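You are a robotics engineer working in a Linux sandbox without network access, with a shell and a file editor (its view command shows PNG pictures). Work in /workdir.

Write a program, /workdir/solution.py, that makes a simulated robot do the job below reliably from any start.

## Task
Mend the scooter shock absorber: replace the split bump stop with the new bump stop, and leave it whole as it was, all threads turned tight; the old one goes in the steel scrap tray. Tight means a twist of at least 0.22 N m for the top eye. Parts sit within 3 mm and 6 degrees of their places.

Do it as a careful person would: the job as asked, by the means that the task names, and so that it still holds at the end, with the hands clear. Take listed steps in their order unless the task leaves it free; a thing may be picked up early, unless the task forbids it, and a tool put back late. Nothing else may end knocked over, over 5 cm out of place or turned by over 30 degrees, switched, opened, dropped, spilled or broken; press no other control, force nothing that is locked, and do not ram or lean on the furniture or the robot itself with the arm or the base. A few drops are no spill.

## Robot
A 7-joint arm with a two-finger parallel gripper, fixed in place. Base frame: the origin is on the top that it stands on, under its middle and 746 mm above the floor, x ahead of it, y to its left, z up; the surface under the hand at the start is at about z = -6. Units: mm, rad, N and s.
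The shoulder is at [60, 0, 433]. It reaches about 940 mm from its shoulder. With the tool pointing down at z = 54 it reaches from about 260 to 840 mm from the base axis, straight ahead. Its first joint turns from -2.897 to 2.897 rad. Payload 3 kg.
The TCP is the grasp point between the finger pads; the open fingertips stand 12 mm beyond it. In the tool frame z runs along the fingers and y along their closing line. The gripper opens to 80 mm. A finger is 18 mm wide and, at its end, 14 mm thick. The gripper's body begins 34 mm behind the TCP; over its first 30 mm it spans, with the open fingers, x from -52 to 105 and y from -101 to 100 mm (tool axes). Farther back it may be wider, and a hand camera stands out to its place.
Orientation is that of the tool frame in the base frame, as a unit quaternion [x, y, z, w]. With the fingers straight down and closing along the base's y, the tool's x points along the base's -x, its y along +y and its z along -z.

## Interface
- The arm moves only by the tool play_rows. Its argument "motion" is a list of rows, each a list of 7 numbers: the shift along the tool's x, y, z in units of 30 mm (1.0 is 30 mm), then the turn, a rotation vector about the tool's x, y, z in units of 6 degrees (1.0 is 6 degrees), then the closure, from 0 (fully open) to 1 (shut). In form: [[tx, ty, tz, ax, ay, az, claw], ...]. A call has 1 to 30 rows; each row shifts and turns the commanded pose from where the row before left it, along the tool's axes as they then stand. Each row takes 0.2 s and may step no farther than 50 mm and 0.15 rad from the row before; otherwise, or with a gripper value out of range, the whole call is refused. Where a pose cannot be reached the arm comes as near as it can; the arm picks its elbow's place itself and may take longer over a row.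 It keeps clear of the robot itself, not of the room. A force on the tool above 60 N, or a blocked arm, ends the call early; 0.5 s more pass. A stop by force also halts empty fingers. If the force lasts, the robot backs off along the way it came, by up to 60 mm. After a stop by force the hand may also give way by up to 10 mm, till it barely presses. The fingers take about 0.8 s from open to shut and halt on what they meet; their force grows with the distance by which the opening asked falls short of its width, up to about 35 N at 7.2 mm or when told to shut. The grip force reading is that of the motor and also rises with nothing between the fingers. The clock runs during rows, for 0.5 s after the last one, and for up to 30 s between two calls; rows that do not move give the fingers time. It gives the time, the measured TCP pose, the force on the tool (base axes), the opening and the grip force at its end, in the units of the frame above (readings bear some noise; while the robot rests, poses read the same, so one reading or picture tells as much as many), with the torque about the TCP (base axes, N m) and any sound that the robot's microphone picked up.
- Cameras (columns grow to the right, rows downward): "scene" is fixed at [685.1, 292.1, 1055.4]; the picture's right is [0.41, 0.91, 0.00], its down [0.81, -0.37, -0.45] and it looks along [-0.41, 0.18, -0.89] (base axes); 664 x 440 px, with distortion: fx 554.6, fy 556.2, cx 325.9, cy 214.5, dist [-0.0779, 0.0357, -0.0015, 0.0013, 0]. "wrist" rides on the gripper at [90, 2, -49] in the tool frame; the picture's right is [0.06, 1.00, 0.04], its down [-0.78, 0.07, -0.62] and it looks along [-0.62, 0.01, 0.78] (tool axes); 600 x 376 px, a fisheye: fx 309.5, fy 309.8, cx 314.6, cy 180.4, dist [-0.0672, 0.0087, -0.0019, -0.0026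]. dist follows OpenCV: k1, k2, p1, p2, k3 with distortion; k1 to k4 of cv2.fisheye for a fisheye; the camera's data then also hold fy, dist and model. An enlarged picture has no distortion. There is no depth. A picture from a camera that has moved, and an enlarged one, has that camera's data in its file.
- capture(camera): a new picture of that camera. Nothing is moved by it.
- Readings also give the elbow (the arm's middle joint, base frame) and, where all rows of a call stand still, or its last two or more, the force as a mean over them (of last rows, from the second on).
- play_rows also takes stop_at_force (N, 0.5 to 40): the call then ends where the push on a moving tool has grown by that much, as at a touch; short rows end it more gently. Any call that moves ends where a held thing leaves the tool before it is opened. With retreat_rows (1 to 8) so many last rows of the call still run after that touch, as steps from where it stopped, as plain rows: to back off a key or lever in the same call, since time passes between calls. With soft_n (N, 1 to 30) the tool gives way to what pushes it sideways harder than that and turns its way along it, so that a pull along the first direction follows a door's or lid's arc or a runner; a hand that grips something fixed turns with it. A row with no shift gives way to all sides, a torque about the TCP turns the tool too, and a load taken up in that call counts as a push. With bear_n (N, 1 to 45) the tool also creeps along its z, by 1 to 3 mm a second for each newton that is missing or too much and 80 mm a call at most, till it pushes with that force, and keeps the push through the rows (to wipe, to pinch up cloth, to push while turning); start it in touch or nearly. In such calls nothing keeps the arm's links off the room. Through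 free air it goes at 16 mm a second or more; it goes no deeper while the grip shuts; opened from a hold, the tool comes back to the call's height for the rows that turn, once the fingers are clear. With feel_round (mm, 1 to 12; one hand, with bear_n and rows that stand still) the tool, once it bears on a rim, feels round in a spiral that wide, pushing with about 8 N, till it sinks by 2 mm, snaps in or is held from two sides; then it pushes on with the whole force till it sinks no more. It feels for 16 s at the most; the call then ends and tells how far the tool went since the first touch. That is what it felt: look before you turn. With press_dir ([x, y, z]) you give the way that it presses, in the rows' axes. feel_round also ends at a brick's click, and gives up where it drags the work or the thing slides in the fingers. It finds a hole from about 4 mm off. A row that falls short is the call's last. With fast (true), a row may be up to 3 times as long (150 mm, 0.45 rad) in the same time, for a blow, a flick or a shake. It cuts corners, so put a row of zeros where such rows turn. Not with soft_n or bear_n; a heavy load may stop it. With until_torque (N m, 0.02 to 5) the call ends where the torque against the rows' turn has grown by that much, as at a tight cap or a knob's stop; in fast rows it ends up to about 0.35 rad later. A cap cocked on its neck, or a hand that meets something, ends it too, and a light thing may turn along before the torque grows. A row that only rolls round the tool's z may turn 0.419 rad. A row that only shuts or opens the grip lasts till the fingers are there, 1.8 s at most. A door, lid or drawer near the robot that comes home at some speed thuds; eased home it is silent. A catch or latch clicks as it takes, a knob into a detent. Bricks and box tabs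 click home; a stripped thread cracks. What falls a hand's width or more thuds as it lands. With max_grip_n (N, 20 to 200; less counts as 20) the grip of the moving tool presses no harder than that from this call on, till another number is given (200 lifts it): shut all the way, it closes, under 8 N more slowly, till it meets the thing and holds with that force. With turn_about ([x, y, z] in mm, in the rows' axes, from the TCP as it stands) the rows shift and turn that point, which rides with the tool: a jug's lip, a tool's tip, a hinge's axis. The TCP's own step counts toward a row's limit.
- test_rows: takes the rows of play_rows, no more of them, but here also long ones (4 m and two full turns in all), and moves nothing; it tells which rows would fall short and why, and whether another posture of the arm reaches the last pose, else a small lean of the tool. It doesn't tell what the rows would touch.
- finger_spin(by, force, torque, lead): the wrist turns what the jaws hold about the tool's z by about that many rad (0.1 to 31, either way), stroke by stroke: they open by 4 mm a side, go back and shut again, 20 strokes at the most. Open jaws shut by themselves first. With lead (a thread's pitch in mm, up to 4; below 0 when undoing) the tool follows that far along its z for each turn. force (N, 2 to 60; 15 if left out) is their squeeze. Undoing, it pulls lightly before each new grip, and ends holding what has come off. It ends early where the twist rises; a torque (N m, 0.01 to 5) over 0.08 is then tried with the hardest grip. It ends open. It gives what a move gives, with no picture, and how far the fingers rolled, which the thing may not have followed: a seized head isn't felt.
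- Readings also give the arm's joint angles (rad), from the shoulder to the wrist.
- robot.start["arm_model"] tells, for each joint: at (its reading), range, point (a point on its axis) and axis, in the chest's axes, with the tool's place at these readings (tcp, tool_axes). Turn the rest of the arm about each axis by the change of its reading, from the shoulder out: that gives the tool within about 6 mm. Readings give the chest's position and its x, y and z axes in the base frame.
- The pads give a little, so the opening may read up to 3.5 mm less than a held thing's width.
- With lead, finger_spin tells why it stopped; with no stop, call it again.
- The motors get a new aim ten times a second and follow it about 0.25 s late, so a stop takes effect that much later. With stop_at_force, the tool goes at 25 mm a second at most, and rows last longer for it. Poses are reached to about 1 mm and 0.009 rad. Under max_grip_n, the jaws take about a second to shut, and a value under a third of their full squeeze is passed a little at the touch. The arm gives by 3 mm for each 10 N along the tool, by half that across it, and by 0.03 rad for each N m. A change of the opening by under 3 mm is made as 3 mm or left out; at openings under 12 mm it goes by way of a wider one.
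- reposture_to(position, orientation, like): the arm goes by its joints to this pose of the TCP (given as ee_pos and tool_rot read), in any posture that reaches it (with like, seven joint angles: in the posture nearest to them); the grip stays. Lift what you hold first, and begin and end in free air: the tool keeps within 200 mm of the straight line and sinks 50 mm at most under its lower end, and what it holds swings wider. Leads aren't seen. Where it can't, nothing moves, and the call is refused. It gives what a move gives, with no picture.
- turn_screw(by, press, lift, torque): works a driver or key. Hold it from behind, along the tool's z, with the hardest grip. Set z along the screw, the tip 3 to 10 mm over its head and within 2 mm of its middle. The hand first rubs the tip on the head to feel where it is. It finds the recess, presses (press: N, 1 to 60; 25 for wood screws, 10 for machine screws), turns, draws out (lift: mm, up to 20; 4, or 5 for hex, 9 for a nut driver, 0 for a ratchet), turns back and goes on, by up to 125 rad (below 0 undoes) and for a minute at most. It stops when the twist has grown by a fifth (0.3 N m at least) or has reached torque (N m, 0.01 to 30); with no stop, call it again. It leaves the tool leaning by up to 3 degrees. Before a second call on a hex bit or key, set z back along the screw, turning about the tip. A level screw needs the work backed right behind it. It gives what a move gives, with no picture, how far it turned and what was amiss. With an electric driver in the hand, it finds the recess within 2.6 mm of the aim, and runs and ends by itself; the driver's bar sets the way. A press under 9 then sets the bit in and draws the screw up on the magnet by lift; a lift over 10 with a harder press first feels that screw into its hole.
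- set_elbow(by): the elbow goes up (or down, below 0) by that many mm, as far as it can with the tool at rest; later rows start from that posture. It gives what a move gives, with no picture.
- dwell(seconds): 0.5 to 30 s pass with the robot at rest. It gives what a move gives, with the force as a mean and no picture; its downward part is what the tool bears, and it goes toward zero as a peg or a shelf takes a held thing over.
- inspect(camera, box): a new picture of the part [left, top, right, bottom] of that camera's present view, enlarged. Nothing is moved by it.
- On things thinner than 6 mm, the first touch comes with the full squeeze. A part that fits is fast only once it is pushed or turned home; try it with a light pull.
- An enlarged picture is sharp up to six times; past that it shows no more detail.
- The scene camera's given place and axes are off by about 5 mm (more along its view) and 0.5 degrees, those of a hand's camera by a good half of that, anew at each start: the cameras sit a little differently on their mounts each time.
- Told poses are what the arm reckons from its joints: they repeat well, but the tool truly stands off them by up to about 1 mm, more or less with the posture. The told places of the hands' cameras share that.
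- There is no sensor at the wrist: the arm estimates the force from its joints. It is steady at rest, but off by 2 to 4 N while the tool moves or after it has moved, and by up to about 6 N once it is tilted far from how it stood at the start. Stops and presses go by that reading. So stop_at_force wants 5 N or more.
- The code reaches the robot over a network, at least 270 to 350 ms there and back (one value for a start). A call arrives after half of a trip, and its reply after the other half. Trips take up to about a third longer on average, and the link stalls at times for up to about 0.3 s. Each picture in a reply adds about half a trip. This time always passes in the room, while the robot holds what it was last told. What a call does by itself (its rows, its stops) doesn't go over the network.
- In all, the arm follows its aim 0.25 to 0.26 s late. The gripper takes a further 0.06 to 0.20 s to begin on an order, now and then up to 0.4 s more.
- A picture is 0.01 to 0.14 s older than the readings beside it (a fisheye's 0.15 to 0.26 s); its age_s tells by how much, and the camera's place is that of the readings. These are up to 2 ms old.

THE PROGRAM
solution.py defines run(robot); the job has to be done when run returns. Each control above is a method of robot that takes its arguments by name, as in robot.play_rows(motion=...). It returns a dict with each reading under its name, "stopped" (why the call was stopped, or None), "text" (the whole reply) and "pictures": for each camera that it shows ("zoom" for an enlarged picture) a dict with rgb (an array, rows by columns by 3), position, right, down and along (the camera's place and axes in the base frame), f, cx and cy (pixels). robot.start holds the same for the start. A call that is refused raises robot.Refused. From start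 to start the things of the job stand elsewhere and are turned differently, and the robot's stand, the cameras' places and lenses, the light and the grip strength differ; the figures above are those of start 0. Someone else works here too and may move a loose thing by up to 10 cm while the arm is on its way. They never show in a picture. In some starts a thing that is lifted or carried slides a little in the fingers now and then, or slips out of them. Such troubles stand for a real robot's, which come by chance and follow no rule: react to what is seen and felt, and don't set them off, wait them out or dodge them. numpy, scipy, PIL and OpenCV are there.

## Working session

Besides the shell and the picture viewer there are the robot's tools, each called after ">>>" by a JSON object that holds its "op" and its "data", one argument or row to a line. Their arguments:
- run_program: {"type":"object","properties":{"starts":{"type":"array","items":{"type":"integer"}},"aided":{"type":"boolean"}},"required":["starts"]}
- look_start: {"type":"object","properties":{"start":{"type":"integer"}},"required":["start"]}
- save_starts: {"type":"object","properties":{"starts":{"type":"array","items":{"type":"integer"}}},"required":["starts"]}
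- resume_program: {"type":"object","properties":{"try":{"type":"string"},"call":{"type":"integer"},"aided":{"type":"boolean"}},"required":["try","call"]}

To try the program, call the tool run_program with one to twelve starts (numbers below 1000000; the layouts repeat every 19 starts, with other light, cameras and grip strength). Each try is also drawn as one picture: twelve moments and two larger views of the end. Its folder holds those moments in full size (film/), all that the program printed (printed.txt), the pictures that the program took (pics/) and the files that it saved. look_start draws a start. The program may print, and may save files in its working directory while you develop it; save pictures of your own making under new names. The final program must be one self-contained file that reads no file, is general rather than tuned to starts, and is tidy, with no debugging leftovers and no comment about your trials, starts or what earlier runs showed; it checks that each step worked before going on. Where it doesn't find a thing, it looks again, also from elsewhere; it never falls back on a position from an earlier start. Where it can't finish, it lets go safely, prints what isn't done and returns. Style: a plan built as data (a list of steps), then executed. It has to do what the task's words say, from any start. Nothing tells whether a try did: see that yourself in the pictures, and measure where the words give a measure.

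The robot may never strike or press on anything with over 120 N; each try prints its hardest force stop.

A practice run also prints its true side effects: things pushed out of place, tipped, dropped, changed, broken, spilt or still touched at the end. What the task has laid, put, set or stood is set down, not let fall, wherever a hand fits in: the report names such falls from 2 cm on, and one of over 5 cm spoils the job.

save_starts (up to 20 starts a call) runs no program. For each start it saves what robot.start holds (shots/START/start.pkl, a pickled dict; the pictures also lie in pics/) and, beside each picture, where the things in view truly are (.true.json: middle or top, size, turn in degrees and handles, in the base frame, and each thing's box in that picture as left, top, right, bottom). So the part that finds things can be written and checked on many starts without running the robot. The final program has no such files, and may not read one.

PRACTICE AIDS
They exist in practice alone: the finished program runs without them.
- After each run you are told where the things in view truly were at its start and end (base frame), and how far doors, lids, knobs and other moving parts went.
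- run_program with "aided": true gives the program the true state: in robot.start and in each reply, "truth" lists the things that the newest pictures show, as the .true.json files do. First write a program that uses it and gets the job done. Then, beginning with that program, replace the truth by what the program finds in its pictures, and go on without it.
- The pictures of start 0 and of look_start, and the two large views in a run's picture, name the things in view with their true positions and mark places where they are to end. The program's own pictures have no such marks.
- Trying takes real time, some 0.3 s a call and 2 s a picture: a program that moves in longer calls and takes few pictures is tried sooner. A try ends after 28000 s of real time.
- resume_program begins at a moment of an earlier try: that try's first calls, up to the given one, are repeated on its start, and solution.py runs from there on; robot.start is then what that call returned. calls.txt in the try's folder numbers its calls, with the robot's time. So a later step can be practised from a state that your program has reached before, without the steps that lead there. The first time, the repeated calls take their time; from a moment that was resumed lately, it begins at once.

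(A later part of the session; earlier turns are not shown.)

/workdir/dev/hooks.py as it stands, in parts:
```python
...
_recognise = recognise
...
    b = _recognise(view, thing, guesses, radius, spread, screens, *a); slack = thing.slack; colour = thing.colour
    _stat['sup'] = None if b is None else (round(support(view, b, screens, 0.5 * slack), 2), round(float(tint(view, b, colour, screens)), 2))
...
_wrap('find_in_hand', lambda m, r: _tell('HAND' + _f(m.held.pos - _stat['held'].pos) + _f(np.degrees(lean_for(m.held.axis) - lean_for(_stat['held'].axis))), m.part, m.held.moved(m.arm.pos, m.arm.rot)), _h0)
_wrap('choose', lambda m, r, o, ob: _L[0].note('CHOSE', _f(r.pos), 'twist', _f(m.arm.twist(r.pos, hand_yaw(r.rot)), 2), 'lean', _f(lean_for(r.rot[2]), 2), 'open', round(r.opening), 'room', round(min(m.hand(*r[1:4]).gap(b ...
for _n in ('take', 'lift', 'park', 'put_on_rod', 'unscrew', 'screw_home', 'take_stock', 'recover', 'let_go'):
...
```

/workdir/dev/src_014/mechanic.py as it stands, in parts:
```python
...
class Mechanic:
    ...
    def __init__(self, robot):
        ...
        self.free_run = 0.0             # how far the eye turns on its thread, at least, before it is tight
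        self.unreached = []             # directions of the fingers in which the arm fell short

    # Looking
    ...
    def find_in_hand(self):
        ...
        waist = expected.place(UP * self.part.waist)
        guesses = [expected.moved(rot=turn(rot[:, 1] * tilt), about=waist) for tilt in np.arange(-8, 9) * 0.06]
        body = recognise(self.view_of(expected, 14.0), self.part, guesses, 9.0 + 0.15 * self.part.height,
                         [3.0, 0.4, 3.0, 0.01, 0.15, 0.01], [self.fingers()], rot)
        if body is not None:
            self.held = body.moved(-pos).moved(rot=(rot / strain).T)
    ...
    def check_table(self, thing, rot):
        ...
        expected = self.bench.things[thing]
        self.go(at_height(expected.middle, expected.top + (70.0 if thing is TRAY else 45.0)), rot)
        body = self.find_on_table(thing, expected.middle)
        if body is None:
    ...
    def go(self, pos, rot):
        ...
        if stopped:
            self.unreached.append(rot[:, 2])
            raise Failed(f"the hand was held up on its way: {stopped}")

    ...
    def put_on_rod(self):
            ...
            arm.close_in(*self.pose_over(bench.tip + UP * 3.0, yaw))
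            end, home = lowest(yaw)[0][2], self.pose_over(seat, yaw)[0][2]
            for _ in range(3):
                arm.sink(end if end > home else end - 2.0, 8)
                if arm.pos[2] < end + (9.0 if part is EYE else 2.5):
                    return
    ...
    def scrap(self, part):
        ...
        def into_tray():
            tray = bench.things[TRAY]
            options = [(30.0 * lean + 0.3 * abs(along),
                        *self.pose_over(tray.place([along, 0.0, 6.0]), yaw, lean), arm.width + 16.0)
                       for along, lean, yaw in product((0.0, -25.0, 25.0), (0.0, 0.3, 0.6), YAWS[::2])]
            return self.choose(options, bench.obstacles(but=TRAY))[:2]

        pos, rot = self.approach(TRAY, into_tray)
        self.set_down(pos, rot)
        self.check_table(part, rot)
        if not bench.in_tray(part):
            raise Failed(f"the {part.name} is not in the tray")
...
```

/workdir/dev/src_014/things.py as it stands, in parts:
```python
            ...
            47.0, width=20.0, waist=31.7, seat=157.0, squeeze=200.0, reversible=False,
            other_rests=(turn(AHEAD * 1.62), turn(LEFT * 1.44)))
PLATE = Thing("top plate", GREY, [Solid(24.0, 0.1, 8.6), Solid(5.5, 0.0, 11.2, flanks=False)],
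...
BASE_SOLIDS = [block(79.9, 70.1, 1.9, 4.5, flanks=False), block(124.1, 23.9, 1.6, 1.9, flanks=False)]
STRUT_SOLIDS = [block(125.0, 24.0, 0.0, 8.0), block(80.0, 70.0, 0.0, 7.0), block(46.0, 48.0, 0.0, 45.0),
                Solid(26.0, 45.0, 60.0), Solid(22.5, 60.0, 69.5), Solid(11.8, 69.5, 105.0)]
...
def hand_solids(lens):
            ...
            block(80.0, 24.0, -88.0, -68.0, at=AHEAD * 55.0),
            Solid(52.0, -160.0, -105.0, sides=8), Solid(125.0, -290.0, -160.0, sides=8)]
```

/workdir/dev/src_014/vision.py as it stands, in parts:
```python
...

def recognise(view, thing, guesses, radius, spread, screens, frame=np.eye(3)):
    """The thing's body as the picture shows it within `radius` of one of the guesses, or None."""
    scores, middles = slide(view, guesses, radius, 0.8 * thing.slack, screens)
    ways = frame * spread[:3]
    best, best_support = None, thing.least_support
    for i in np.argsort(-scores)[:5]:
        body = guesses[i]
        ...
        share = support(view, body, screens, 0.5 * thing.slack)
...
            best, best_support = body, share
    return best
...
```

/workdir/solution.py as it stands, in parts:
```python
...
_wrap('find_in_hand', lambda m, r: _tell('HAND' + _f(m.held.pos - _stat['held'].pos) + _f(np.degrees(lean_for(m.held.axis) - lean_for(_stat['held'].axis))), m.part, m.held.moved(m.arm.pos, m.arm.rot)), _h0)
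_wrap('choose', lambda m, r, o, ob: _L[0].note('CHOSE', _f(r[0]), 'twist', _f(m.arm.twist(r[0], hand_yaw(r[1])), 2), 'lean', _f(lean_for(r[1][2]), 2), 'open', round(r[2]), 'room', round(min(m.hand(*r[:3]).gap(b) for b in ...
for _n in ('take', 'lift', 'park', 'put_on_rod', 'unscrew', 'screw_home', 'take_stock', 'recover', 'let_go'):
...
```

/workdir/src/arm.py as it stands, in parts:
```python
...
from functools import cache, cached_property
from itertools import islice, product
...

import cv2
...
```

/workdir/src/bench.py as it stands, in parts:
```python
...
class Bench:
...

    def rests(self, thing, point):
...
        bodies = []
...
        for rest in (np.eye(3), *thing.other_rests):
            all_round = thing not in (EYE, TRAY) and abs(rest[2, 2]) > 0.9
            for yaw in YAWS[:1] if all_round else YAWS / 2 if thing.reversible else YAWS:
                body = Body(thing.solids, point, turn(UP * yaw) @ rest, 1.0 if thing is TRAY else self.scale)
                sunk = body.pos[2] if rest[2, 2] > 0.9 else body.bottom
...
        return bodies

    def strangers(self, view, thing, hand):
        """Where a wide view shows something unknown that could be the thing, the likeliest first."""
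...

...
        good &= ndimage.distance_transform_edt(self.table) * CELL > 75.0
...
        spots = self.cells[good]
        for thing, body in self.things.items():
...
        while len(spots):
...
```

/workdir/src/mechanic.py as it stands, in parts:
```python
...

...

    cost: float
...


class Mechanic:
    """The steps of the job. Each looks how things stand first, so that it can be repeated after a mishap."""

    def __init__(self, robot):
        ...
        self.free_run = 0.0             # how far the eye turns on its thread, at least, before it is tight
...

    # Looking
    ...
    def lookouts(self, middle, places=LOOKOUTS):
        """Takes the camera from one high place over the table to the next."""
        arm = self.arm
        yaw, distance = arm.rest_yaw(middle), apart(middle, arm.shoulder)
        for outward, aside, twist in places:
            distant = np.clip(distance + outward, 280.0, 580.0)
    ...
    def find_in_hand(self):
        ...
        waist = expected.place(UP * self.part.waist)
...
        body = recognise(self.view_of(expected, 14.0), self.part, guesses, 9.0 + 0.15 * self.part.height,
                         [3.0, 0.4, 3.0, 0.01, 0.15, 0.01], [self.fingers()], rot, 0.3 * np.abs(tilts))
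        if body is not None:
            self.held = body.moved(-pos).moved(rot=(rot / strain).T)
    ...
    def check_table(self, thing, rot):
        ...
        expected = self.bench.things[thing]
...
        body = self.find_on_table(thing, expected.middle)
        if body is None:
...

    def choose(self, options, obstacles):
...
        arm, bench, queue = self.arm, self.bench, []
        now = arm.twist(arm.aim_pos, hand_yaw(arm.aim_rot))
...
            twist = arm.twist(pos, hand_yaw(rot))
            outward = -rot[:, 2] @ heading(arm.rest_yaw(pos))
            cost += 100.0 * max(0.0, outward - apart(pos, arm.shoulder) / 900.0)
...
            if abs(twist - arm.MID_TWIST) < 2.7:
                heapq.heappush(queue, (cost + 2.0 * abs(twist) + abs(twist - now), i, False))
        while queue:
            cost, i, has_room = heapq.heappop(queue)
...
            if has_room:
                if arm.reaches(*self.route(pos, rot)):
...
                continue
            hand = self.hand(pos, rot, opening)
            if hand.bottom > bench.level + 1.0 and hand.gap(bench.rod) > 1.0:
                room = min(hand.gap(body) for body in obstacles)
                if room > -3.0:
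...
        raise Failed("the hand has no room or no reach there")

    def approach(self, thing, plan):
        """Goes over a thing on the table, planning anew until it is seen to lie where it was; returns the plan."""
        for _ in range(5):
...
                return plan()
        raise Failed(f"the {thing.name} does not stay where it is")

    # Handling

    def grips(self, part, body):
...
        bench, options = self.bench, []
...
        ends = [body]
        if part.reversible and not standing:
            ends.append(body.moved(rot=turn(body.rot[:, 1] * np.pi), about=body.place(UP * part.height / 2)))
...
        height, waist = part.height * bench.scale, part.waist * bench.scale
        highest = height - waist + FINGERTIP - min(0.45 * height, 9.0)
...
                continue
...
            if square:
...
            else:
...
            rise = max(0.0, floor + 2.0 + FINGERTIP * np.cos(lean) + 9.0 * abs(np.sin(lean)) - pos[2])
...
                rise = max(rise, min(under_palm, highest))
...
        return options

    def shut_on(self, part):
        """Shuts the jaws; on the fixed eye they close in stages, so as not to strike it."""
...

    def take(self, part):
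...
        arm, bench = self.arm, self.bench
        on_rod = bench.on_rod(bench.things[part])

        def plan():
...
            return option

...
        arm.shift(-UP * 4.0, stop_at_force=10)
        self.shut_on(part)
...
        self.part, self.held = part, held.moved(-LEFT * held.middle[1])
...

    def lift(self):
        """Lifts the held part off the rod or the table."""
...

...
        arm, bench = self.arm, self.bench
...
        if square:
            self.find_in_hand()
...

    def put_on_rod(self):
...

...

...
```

View /workdir/dev/a.png

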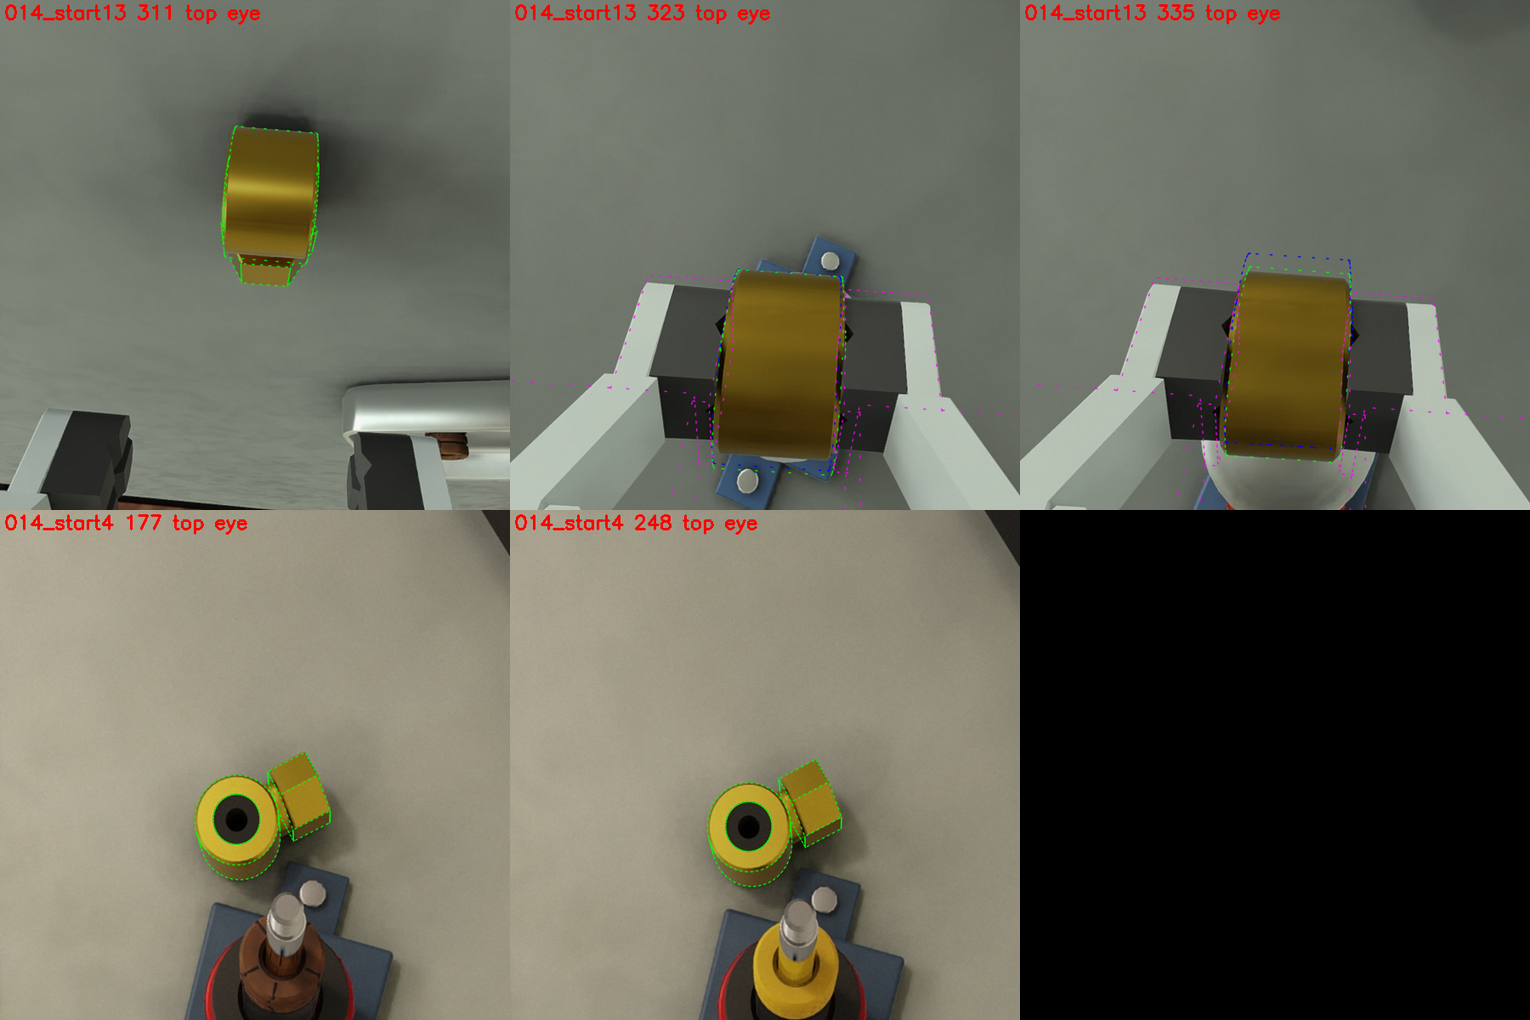

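```bash
cd /workdir && cp -r src dev/src_014 && cd dev && python3 - <<'E'
from ed import *
sub('things','turn(LEFT * 1.44)','turn(LEFT * 1.5)')
sub('things','[block(125.0, 24.0, 0.0, 8.0), block(80.0, 70.0, 0.0, 7.0), block(46.0, 48.0, 0.0, 45.0),','[block(125.0, 24.0, -9.0, 5.5), block(80.0, 70.0, -9.0, 6.0), block(36.0, 44.0, 0.0, 45.0),')
sub('things','Solid(52.0, -160.0, -105.0, sides=8), Solid(125.0, -290.0, -160.0, sides=8)]','Solid(52.0, -170.0, -105.0, sides=8), Solid(125.0, -290.0, -170.0, sides=8)]')

sub('vision','''def recognise(view, thing, guesses, radius, spread, screens, frame=np.eye(3)):
    """The thing's body as the picture shows it within `radius` of one of the guesses, or None."""
    scores, middles = slide(view, guesses, radius, 0.8 * thing.slack, screens)
    ways = frame * spread[:3]
    best, best_support = None, thing.least_support
    for i in np.argsort(-scores)[:5]:''','''def recognise(view, thing, guesses, radius, spread, screens, frame=np.eye(3), doubts=0.0):
    """The thing's body as the picture shows it within `radius` of one of the guesses, or None."""
    scores, middles = slide(view, guesses, radius, 0.8 * thing.slack, screens)
    ways, doubts = frame * spread[:3], np.broadcast_to(doubts, len(guesses))
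    best, best_score = None, 0.0
    for i in np.argsort(scores * (doubts - 1.0))[:5]:''')
sub('vision','''        if share > best_support and tint(view, body, thing.colour, screens) > 0.5:
            best, best_support = body, share''','''        score = share * (1.0 - doubts[i])
        if share > thing.least_support and score > best_score and tint(view, body, thing.colour, screens) > 0.5:
            best, best_score = body, score''')

meth('bench','rests','''
    def rests(self, thing, point):
        """The ways in which a thing can lie at a point of the table or of the absorber's base."""
        bodies = []
        ground = self.base.top if self.base.depth(at_height(point, self.level + 3.0)) > 0.0 else self.level
        for rest in (np.eye(3), *thing.other_rests):
            all_round = thing not in (EYE, TRAY) and abs(rest[2, 2]) > 0.9
            for yaw in YAWS[:1] if all_round else YAWS / 2 if thing.reversible else YAWS:
                body = Body(thing.solids, point, turn(UP * yaw) @ rest, 1.0 if thing is TRAY else self.scale)
                sunk = body.pos[2] if rest[2, 2] > 0.9 else body.bottom
                bodies.append(body.moved(at_height(point - body.middle, ground - sunk)))
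        return bodies
''')
meth('bench','parking_spots','''
    def parking_spots(self, shoulder, spare):
        """Free spots with room for the hand and some to spare, those near the absorber and in the open first."""
        good = ndimage.distance_transform_edt(self.free) * CELL > 55.0
        good &= ndimage.distance_transform_edt(self.table) * CELL > 75.0
        good &= (apart(self.cells, self.tip) > 145.0 + spare) & (np.abs(apart(self.cells, shoulder) - 530.0) < 190.0)
        spots = self.cells[good]
        for thing, body in self.things.items():
            spots = spots[apart(spots, body.middle) > {TRAY: 125.0, NEW_STOP: 125.0}.get(thing, 92.0) + spare]
        costs = apart(spots, self.tip) + sum(3.0 * np.maximum(wall.depth(spots) + 140.0, 0.0)
                                             for wall in (self.leaflet, STAND))
        spots = spots[np.argsort(costs)]
        while len(spots):
            yield spots[0]
            spots = spots[apart(spots, spots[0]) > 40.0]
''')

M='mechanic'
sub(M,'''        self.unreached = []             # directions of the fingers in which the arm fell short
''','''        self.chosen = self.first_pose   # the pose chosen last
        self.unlucky = []               # chosen poses at which a step failed
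''')
sub(M,'''        guesses = [expected.moved(rot=turn(rot[:, 1] * tilt), about=waist) for tilt in np.arange(-8, 9) * 0.06]
''','''        tilts = np.arange(-8, 9) * 0.06
        guesses = [expected.moved(rot=turn(rot[:, 1] * tilt), about=waist) for tilt in tilts]
''')
sub(M,"[self.fingers()], rot)\n","[self.fingers()], rot, 0.3 * np.abs(tilts))\n")
sub(M,'''        self.go(at_height(expected.middle, expected.top + (70.0 if thing is TRAY else 45.0)), rot)
''','''        height = (70.0 if thing is TRAY else 45.0) - 100.0 * min(lean_for(rot[2]), 0.0)
        self.go(at_height(expected.middle, expected.top + height), rot)
''')
sub(M,'''            self.unreached.append(rot[:, 2])
''','')
meth(M,'choose','''
    def choose(self, options, obstacles):
        """The cheapest of the options that the hand has room and reach for."""
        arm, bench, queue = self.arm, self.bench, []
        now = arm.twist(arm.aim_pos, hand_yaw(arm.aim_rot))
        for i, (cost, pos, rot, *_) in enumerate(options):
            twist = arm.twist(pos, hand_yaw(rot))
            outward = -rot[:, 2] @ heading(arm.rest_yaw(pos))
            cost += 100.0 * max(0.0, outward - apart(pos, arm.shoulder) / 900.0)
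            cost += 60.0 * sum(apart(pos, at) < 50.0 and np.sum(rot * way) > 2.85 for at, way in self.unlucky)
            if abs(twist - arm.MID_TWIST) < 2.7:
                heapq.heappush(queue, (cost + 2.0 * abs(twist) + abs(twist - now), i, False))
        while queue:
            cost, i, has_room = heapq.heappop(queue)
            _, pos, rot, opening, *_ = options[i]
            if has_room:
                if arm.reaches(*self.route(pos, rot)):
                    self.chosen = pos, rot
                    return options[i]
                continue
            hand = self.hand(pos, rot, opening)
            if hand.bottom > bench.level + 1.0 and hand.gap(bench.rod) > 1.0:
                room = min(hand.gap(body) for body in obstacles)
                if room > -3.0:
                    heapq.heappush(queue, (cost + max(0.0, 14.0 - room) ** 2 / 4 - 40.0 * min(room, 0.0), i, True))
        raise Failed("the hand has no room or no reach there")
''')
meth(M,'approach','''
    def approach(self, thing, plan):
        """Goes over a thing on the table, planning anew until it is seen to lie where it was; returns the plan."""
        for _ in range(5):
            if self.check_table(thing, plan().rot):
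                return plan()
        raise Failed(f"the {thing.name} does not stay where it is")
''')
meth(M,'grips','''
    def grips(self, part, body):
        """The ways to take a part with the jaws closing level; they close askew only where nothing else fits."""
        bench, options = self.bench, []
        on_rod, standing = bench.on_rod(body), abs(body.axis[2]) > 0.75
        all_round = standing and part is not EYE
        along = self.arm.rest_yaw(body.pos) if all_round else bearing(body.rot[:, 0] if standing else body.axis)
        ends = [body]
        if part.reversible and not standing:
            ends.append(body.moved(rot=turn(body.rot[:, 1] * np.pi), about=body.place(UP * part.height / 2)))
        floor = max(body.bottom, bench.level) if body.axis[2] > 0.75 else bench.level
        height, waist = part.height * bench.scale, part.waist * bench.scale
        highest = height - waist + FINGERTIP - min(0.45 * height, 9.0)
        under_palm = bench.tip[2] + 4.0 - PALM - bench.seated(part).pos[2] - waist
        for end, offset, lean in product(ends, YAWS, LEANS):
            square = all_round or abs(np.sin(offset)) < 0.1
            if (on_rod and part is EYE and (lean or not square)) or not (square or end is body):
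                continue
            rot = hand_rot(along + offset, lean)
            righted = lean_for(end.axis @ rot)
            if square:
                pos, span = end.place(UP * part.waist), np.ptp(body.hull @ rot[:, 1])
                cost = 25.0 * min(abs(righted), 1.9) ** 2 + 100.0 * (abs(righted) > 1.9) + 40.0 * (righted < -1.2)
                cost += 25.0 * (part is EYE and righted > 0.6)
            else:
                local = (body.hull - body.middle) @ hand_rot(along + offset)
                between = local[np.abs(local[:, 0]) < 12.0, 1]
                pos, span = body.middle + rot[:, 1] * (between.min() + between.max()) / 2, np.ptp(between)
                cost = 130.0 + 60.0 * np.sin(2 * offset) ** 2
            rise = max(0.0, floor + 2.0 + FINGERTIP * np.cos(lean) + 9.0 * abs(np.sin(lean)) - pos[2])
            if abs(righted) < 0.6:
                rise = max(rise, min(under_palm, highest))
            options += [Option(cost + 25.0 * lean ** 2 - spare + 8.0 * higher, pos + UP * (rise + higher), rot,
                               min(span + spare, FULL_OPENING), end, square)
                        for spare, higher in product((20.0, 7.0), (0.0, 4.5)) if span < FULL_OPENING - 3.0]
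        return options
''')
meth(M,'take','''
    def take(self, part):
        """Takes hold of a part just seen on the rod, or lying on the table; tells whether the grip is square."""
        arm, bench = self.arm, self.bench
        on_rod = bench.on_rod(bench.things[part])

        def plan():
            option = self.choose(self.grips(part, bench.things[part]), bench.obstacles(part, absorber=not on_rod))
            arm.opening = option.opening
            return option

        grip = plan() if on_rod else self.approach(part, plan)
        self.go(at_height(grip.pos, max(bench.tip[2] * on_rod, grip.body.top) + 24.0), grip.rot)
        arm.close_in(grip.pos + UP * 4.0, grip.rot)
        arm.shift(-UP * 4.0, stop_at_force=10)
        self.shut_on(part)
        held = grip.body.moved(-arm.pos).moved(rot=arm.rot.T)
        self.part, self.held = part, held.moved(-LEFT * held.middle[1])
        return grip.square
''')
meth(M,'park','''
    def park(self, square=True):
        """Sets the held part down on a free spot of the table, upright where the grip allows it."""
        arm, bench = self.arm, self.bench
        leans = {True: None, False: np.clip(lean_for(arm.aim_rot[2]), -0.4, 0.8)}
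        spots = islice(bench.parking_spots(arm.shoulder, 0.0 if square else 45.0), 5)
        place = self.choose([Option(0.3 * apart(spot, bench.tip) - 200.0 * upright,
                                    *self.pose_over(spot + UP * 4.0, yaw, leans[upright]),
                                    arm.width + 20.0, square=upright)
                             for spot, yaw, upright in product(spots, YAWS, {square, False})], bench.obstacles())
        spot = at_height(self.held.moved(place.pos, place.rot).middle, bench.level)
        self.go(place.pos + UP * 25.0, place.rot)
        if square:
            self.find_in_hand()
        self.set_down(*self.pose_over(spot, hand_yaw(place.rot), leans[place.square]))
        self.check_table(self.part, place.rot)
''')
sub(M,'''        seat = bench.seated(part).pos

        def lowest(yaw):
            pos, rot = self.pose_over(seat, yaw)
            while self.hand(pos, rot, FULL_OPENING).gap(bench.rod) < 1.5:
                pos = pos + UP * 0.5
            return pos, rot

        pos, rot = lowest(0.0)
        options = [(0.0, seat + spin @ (pos - seat), spin @ rot, arm.width + 16.0)
                   for spin in turn(np.outer(YAWS + arm.rest_yaw(seat), UP))]
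        yaw = hand_yaw(self.choose(options, bench.obstacles(absorber=False))[1])
''','''        seat = bench.seated(part).pos - UP * 2.0

        def lowest(yaw):
            pos, rot = self.pose_over(seat, yaw)
            while self.hand(pos, rot, FULL_OPENING).gap(bench.rod) < 2.5:
                pos = pos + UP * 0.5
            return pos, rot

        pos, rot = lowest(0.0)
        options = [Option(0.0, seat + spin @ (pos - seat), spin @ rot, arm.width + 16.0)
                   for spin in turn(np.outer(YAWS + arm.rest_yaw(seat), UP))]
        yaw = hand_yaw(self.choose(options, bench.obstacles(absorber=False)).rot)
''')
sub(M,'''            end, home = lowest(yaw)[0][2], self.pose_over(seat, yaw)[0][2]
            for _ in range(3):
                arm.sink(end if end > home else end - 2.0, 8)
                if arm.pos[2] < end + (9.0 if part is EYE else 2.5):''','''            end = lowest(yaw)[0][2]
            for _ in range(3):
                arm.sink(end, 8)
                if arm.pos[2] < end + (11.0 if part is EYE else 4.5):''')
sub(M,'''            options = [(30.0 * lean + 0.3 * abs(along),
                        *self.pose_over(tray.place([along, 0.0, 6.0]), yaw, lean), arm.width + 16.0)
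                       for along, lean, yaw in product((0.0, -25.0, 25.0), (0.0, 0.3, 0.6), YAWS[::2])]
            return self.choose(options, bench.obstacles(but=TRAY))[:2]

        pos, rot = self.approach(TRAY, into_tray)
        self.set_down(pos, rot)
        self.check_table(part, rot)
''','''            options = [Option(30.0 * lean + 0.3 * abs(along),
                              *self.pose_over(tray.place([along, 0.0, 6.0]), yaw, lean), arm.width + 16.0)
                       for along, lean, yaw in product((0.0, -25.0, 25.0), (0.0, 0.3, 0.6), YAWS[::2])]
            return self.choose(options, bench.obstacles(but=TRAY))

        place = self.approach(TRAY, into_tray)
        self.set_down(place.pos, place.rot)
        self.check_table(part, place.rot)
''')
sub(M,'''            self.take(part)
            self.lift()
            self.put_on_rod()
            self.let_go()
        raise''','''            square = self.take(part)
            self.lift()
            if square:
                self.put_on_rod()
                self.let_go()
            else:
                self.park(square)
        raise''')
sub(M,'''        arm = self.arm
        with suppress(Failed, self.robot.Refused):''','''        arm = self.arm
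        self.unlucky.append(self.chosen)
        with suppress(Failed, self.robot.Refused):''')
sub(M,'''

class Mechanic:''','''

class Option(NamedTuple):
    """A pose of the hand that would serve."""

    cost: float
    pos: np.ndarray
    rot: np.ndarray
    opening: float
    body: Body = None       # the part that it takes
    square: bool = True     # whether the part can be stood upright


class Mechanic:''')
sub('arm','from itertools import islice, product\n','from itertools import islice, product\nfrom typing import NamedTuple\n')
H='/workdir/dev/hooks.py'
sub(H,'''def recognise(view, thing, guesses, radius, spread, screens, frame=np.eye(3)):
    b = _recognise(view, thing, guesses, radius, spread, screens, frame);''','''def recognise(view, thing, guesses, radius, spread, screens, *a):
    b = _recognise(view, thing, guesses, radius, spread, screens, *a);''')
sub(H,"""_f(r[0]), 'twist', _f(m.arm.twist(r[0], hand_yaw(r[1])), 2), 'lean', _f(lean_for(r[1][2]), 2), 'open', round(r[2]), 'room', round(min(m.hand(*r[:3]).gap(b) for b in ob))))""","""_f(r.pos), 'twist', _f(m.arm.twist(r.pos, hand_yaw(r.rot)), 2), 'lean', _f(lean_for(r.rot[2]), 2), 'open', round(r.opening), 'room', round(min(m.hand(*r[1:4]).gap(b) for b in ob)), '' if r.square else 'ASKEW'))""")
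E
cat > t15.py <<'E'
"""grip coverage, Monte Carlo"""
from t11 import *
import time
from multiprocessing import Pool
def one(seed):
    rg=np.random.default_rng(seed); run=runs('014')[seed%12]
    fs=sorted(glob.glob(f'/workdir/runs/{run}/state*.pk')); sts={}
    for f in fs: st=pickle.load(open(f,'rb')); sts.setdefault(st['title'],st)
    part,title=[(NEW_STOP,'fit the new bump stop'),(RING,'fit the stop ring'),(SLEEVE,'fit the dust sleeve'),(SPRING,'fit the coil spring'),(PLATE,'fit the top plate'),(EYE,'screw the top eye on tight')][rg.integers(6)]
    if title not in sts: return None
    m=last(run); B=m.bench; B.things={THINGS[k]:Body(THINGS[k].solids,*v) for k,v in sts[title]['things'].items()}
    m.arm.reaches=lambda *a:True
    while True:
        p=at_height(B.tip+heading(rg.uniform(0,7))*rg.uniform(35,200),B.level); rs=B.rests(part,p)
        kinds=sorted({round(b.axis[2],2) for b in rs}); k=kinds[rg.integers(len(kinds))]; rs=[b for b in rs if round(b.axis[2],2)==k]; b=rs[rg.integers(len(rs))]
        if min(b.moved(UP*6).gap(o) for o in B.obstacles(part))>0: break
    B.things[part]=b; t=time.process_time()
    try: o=m.choose(m.grips(part,b),B.obstacles(part)); res='square' if o.square else 'askew'; room=min(m.hand(*o[1:4]).gap(x) for x in B.obstacles(part))
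    except Failed: res='none'; room=-9
    return part.name,k,res,round(room),round(float(apart(p,B.tip))),round(b.gap(B.leaflet)),round(b.gap(STAND)),round(time.process_time()-t,1)
if __name__=='__main__':
    with Pool(2) as P: R=[r for r in P.map(one,range(400),5) if r]
    from collections import Counter
    print(len(R),Counter(r[2] for r in R),'tight',sum(-9<r[3]<0 for r in R),'cpu',np.percentile([r[-1] for r in R],[50,90,100]))
    for r in R:
        if r[2]=='none': print(*r)
E
export OMP_NUM_THREADS=1 OPENBLAS_NUM_THREADS=1; time python3 t15.py | head -50
```

```text
374 Counter({'square': 324, 'askew': 48, 'none': 2}) tight 6 cpu [0.1 0.9 2.9]
top eye 0.07 none -9 42 41 154 1.7
new bump stop 1.0 none -9 35 101 239 1.2
real	1m7.957s
user	2m13.369s
sys	0m1.060s
```

```bash
cd /workdir/dev && python3 - <<'E'
from ed import *
sub('mechanic','''            if abs(righted) < 0.6:
''','''            if square and abs(righted) < 0.6:
''')
E
cat > drops.py <<'E'


# ---- dev: let go of parts in mid-carry
_D = dict(rng=None, left=4, p=0.3, only=None)
_play = Arm.play
def _drop_play(self, steps, **options):
    if _D['rng'] is None:
        _D['rng'] = np.random.default_rng(int(abs(sum(self.robot.start['ee_pos'])) * 10))
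    rg = _D['rng']
    level = sum(np.linalg.norm((self.aim_rot @ s)[:2]) for s, _ in steps)
    if self.holding and not options and len(steps) > 12 and level > 100 and _D['left'] and rg.random() < _D['p']:
        _D['left'] -= 1
        k = int(rg.integers(2, min(len(steps) - 5, 27)))
        rows = self.rows(steps[:k + 2])
        for r in rows[k:]: r[6] = 1 - min(self.width + 14, 80) / 80
        _L[0].note('DROP at row', k, 'of', len(steps))
        self.reading = self.robot.play_rows(motion=rows)
        self.aim_pos, self.aim_rot, self.holding = self.pos, self.rot, False
        raise Slipped('(dev drop)')
    return _play(self, steps, **options)
Arm.play = _drop_play
_withdraw = Mechanic.withdraw
_find = PLAN[1][1]
def _probe(m):
    _find(m)
    for p, yaw in (((150, 260, 20), -2.0), ((100, 260, 20), -1.57), ((100, 260, 20), 0.0), ((60, 290, 20), -1.57), ((220, 150, 20), 3.14), ((220, 150, 20), -1.57), ((240, 214, 10), -1.0)):
        _L[0].note('PROBE', p, yaw, m.arm.reaches(*m.route(np.array(p, float), hand_rot(yaw))), round(m.hand(np.array(p, float), hand_rot(yaw), 40).gap(STAND)))
PLAN[1] = (PLAN[1][0], _probe)
E
cd .. && dev/build.sh logger hooks drops
```

```text
1466 solution.py
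```

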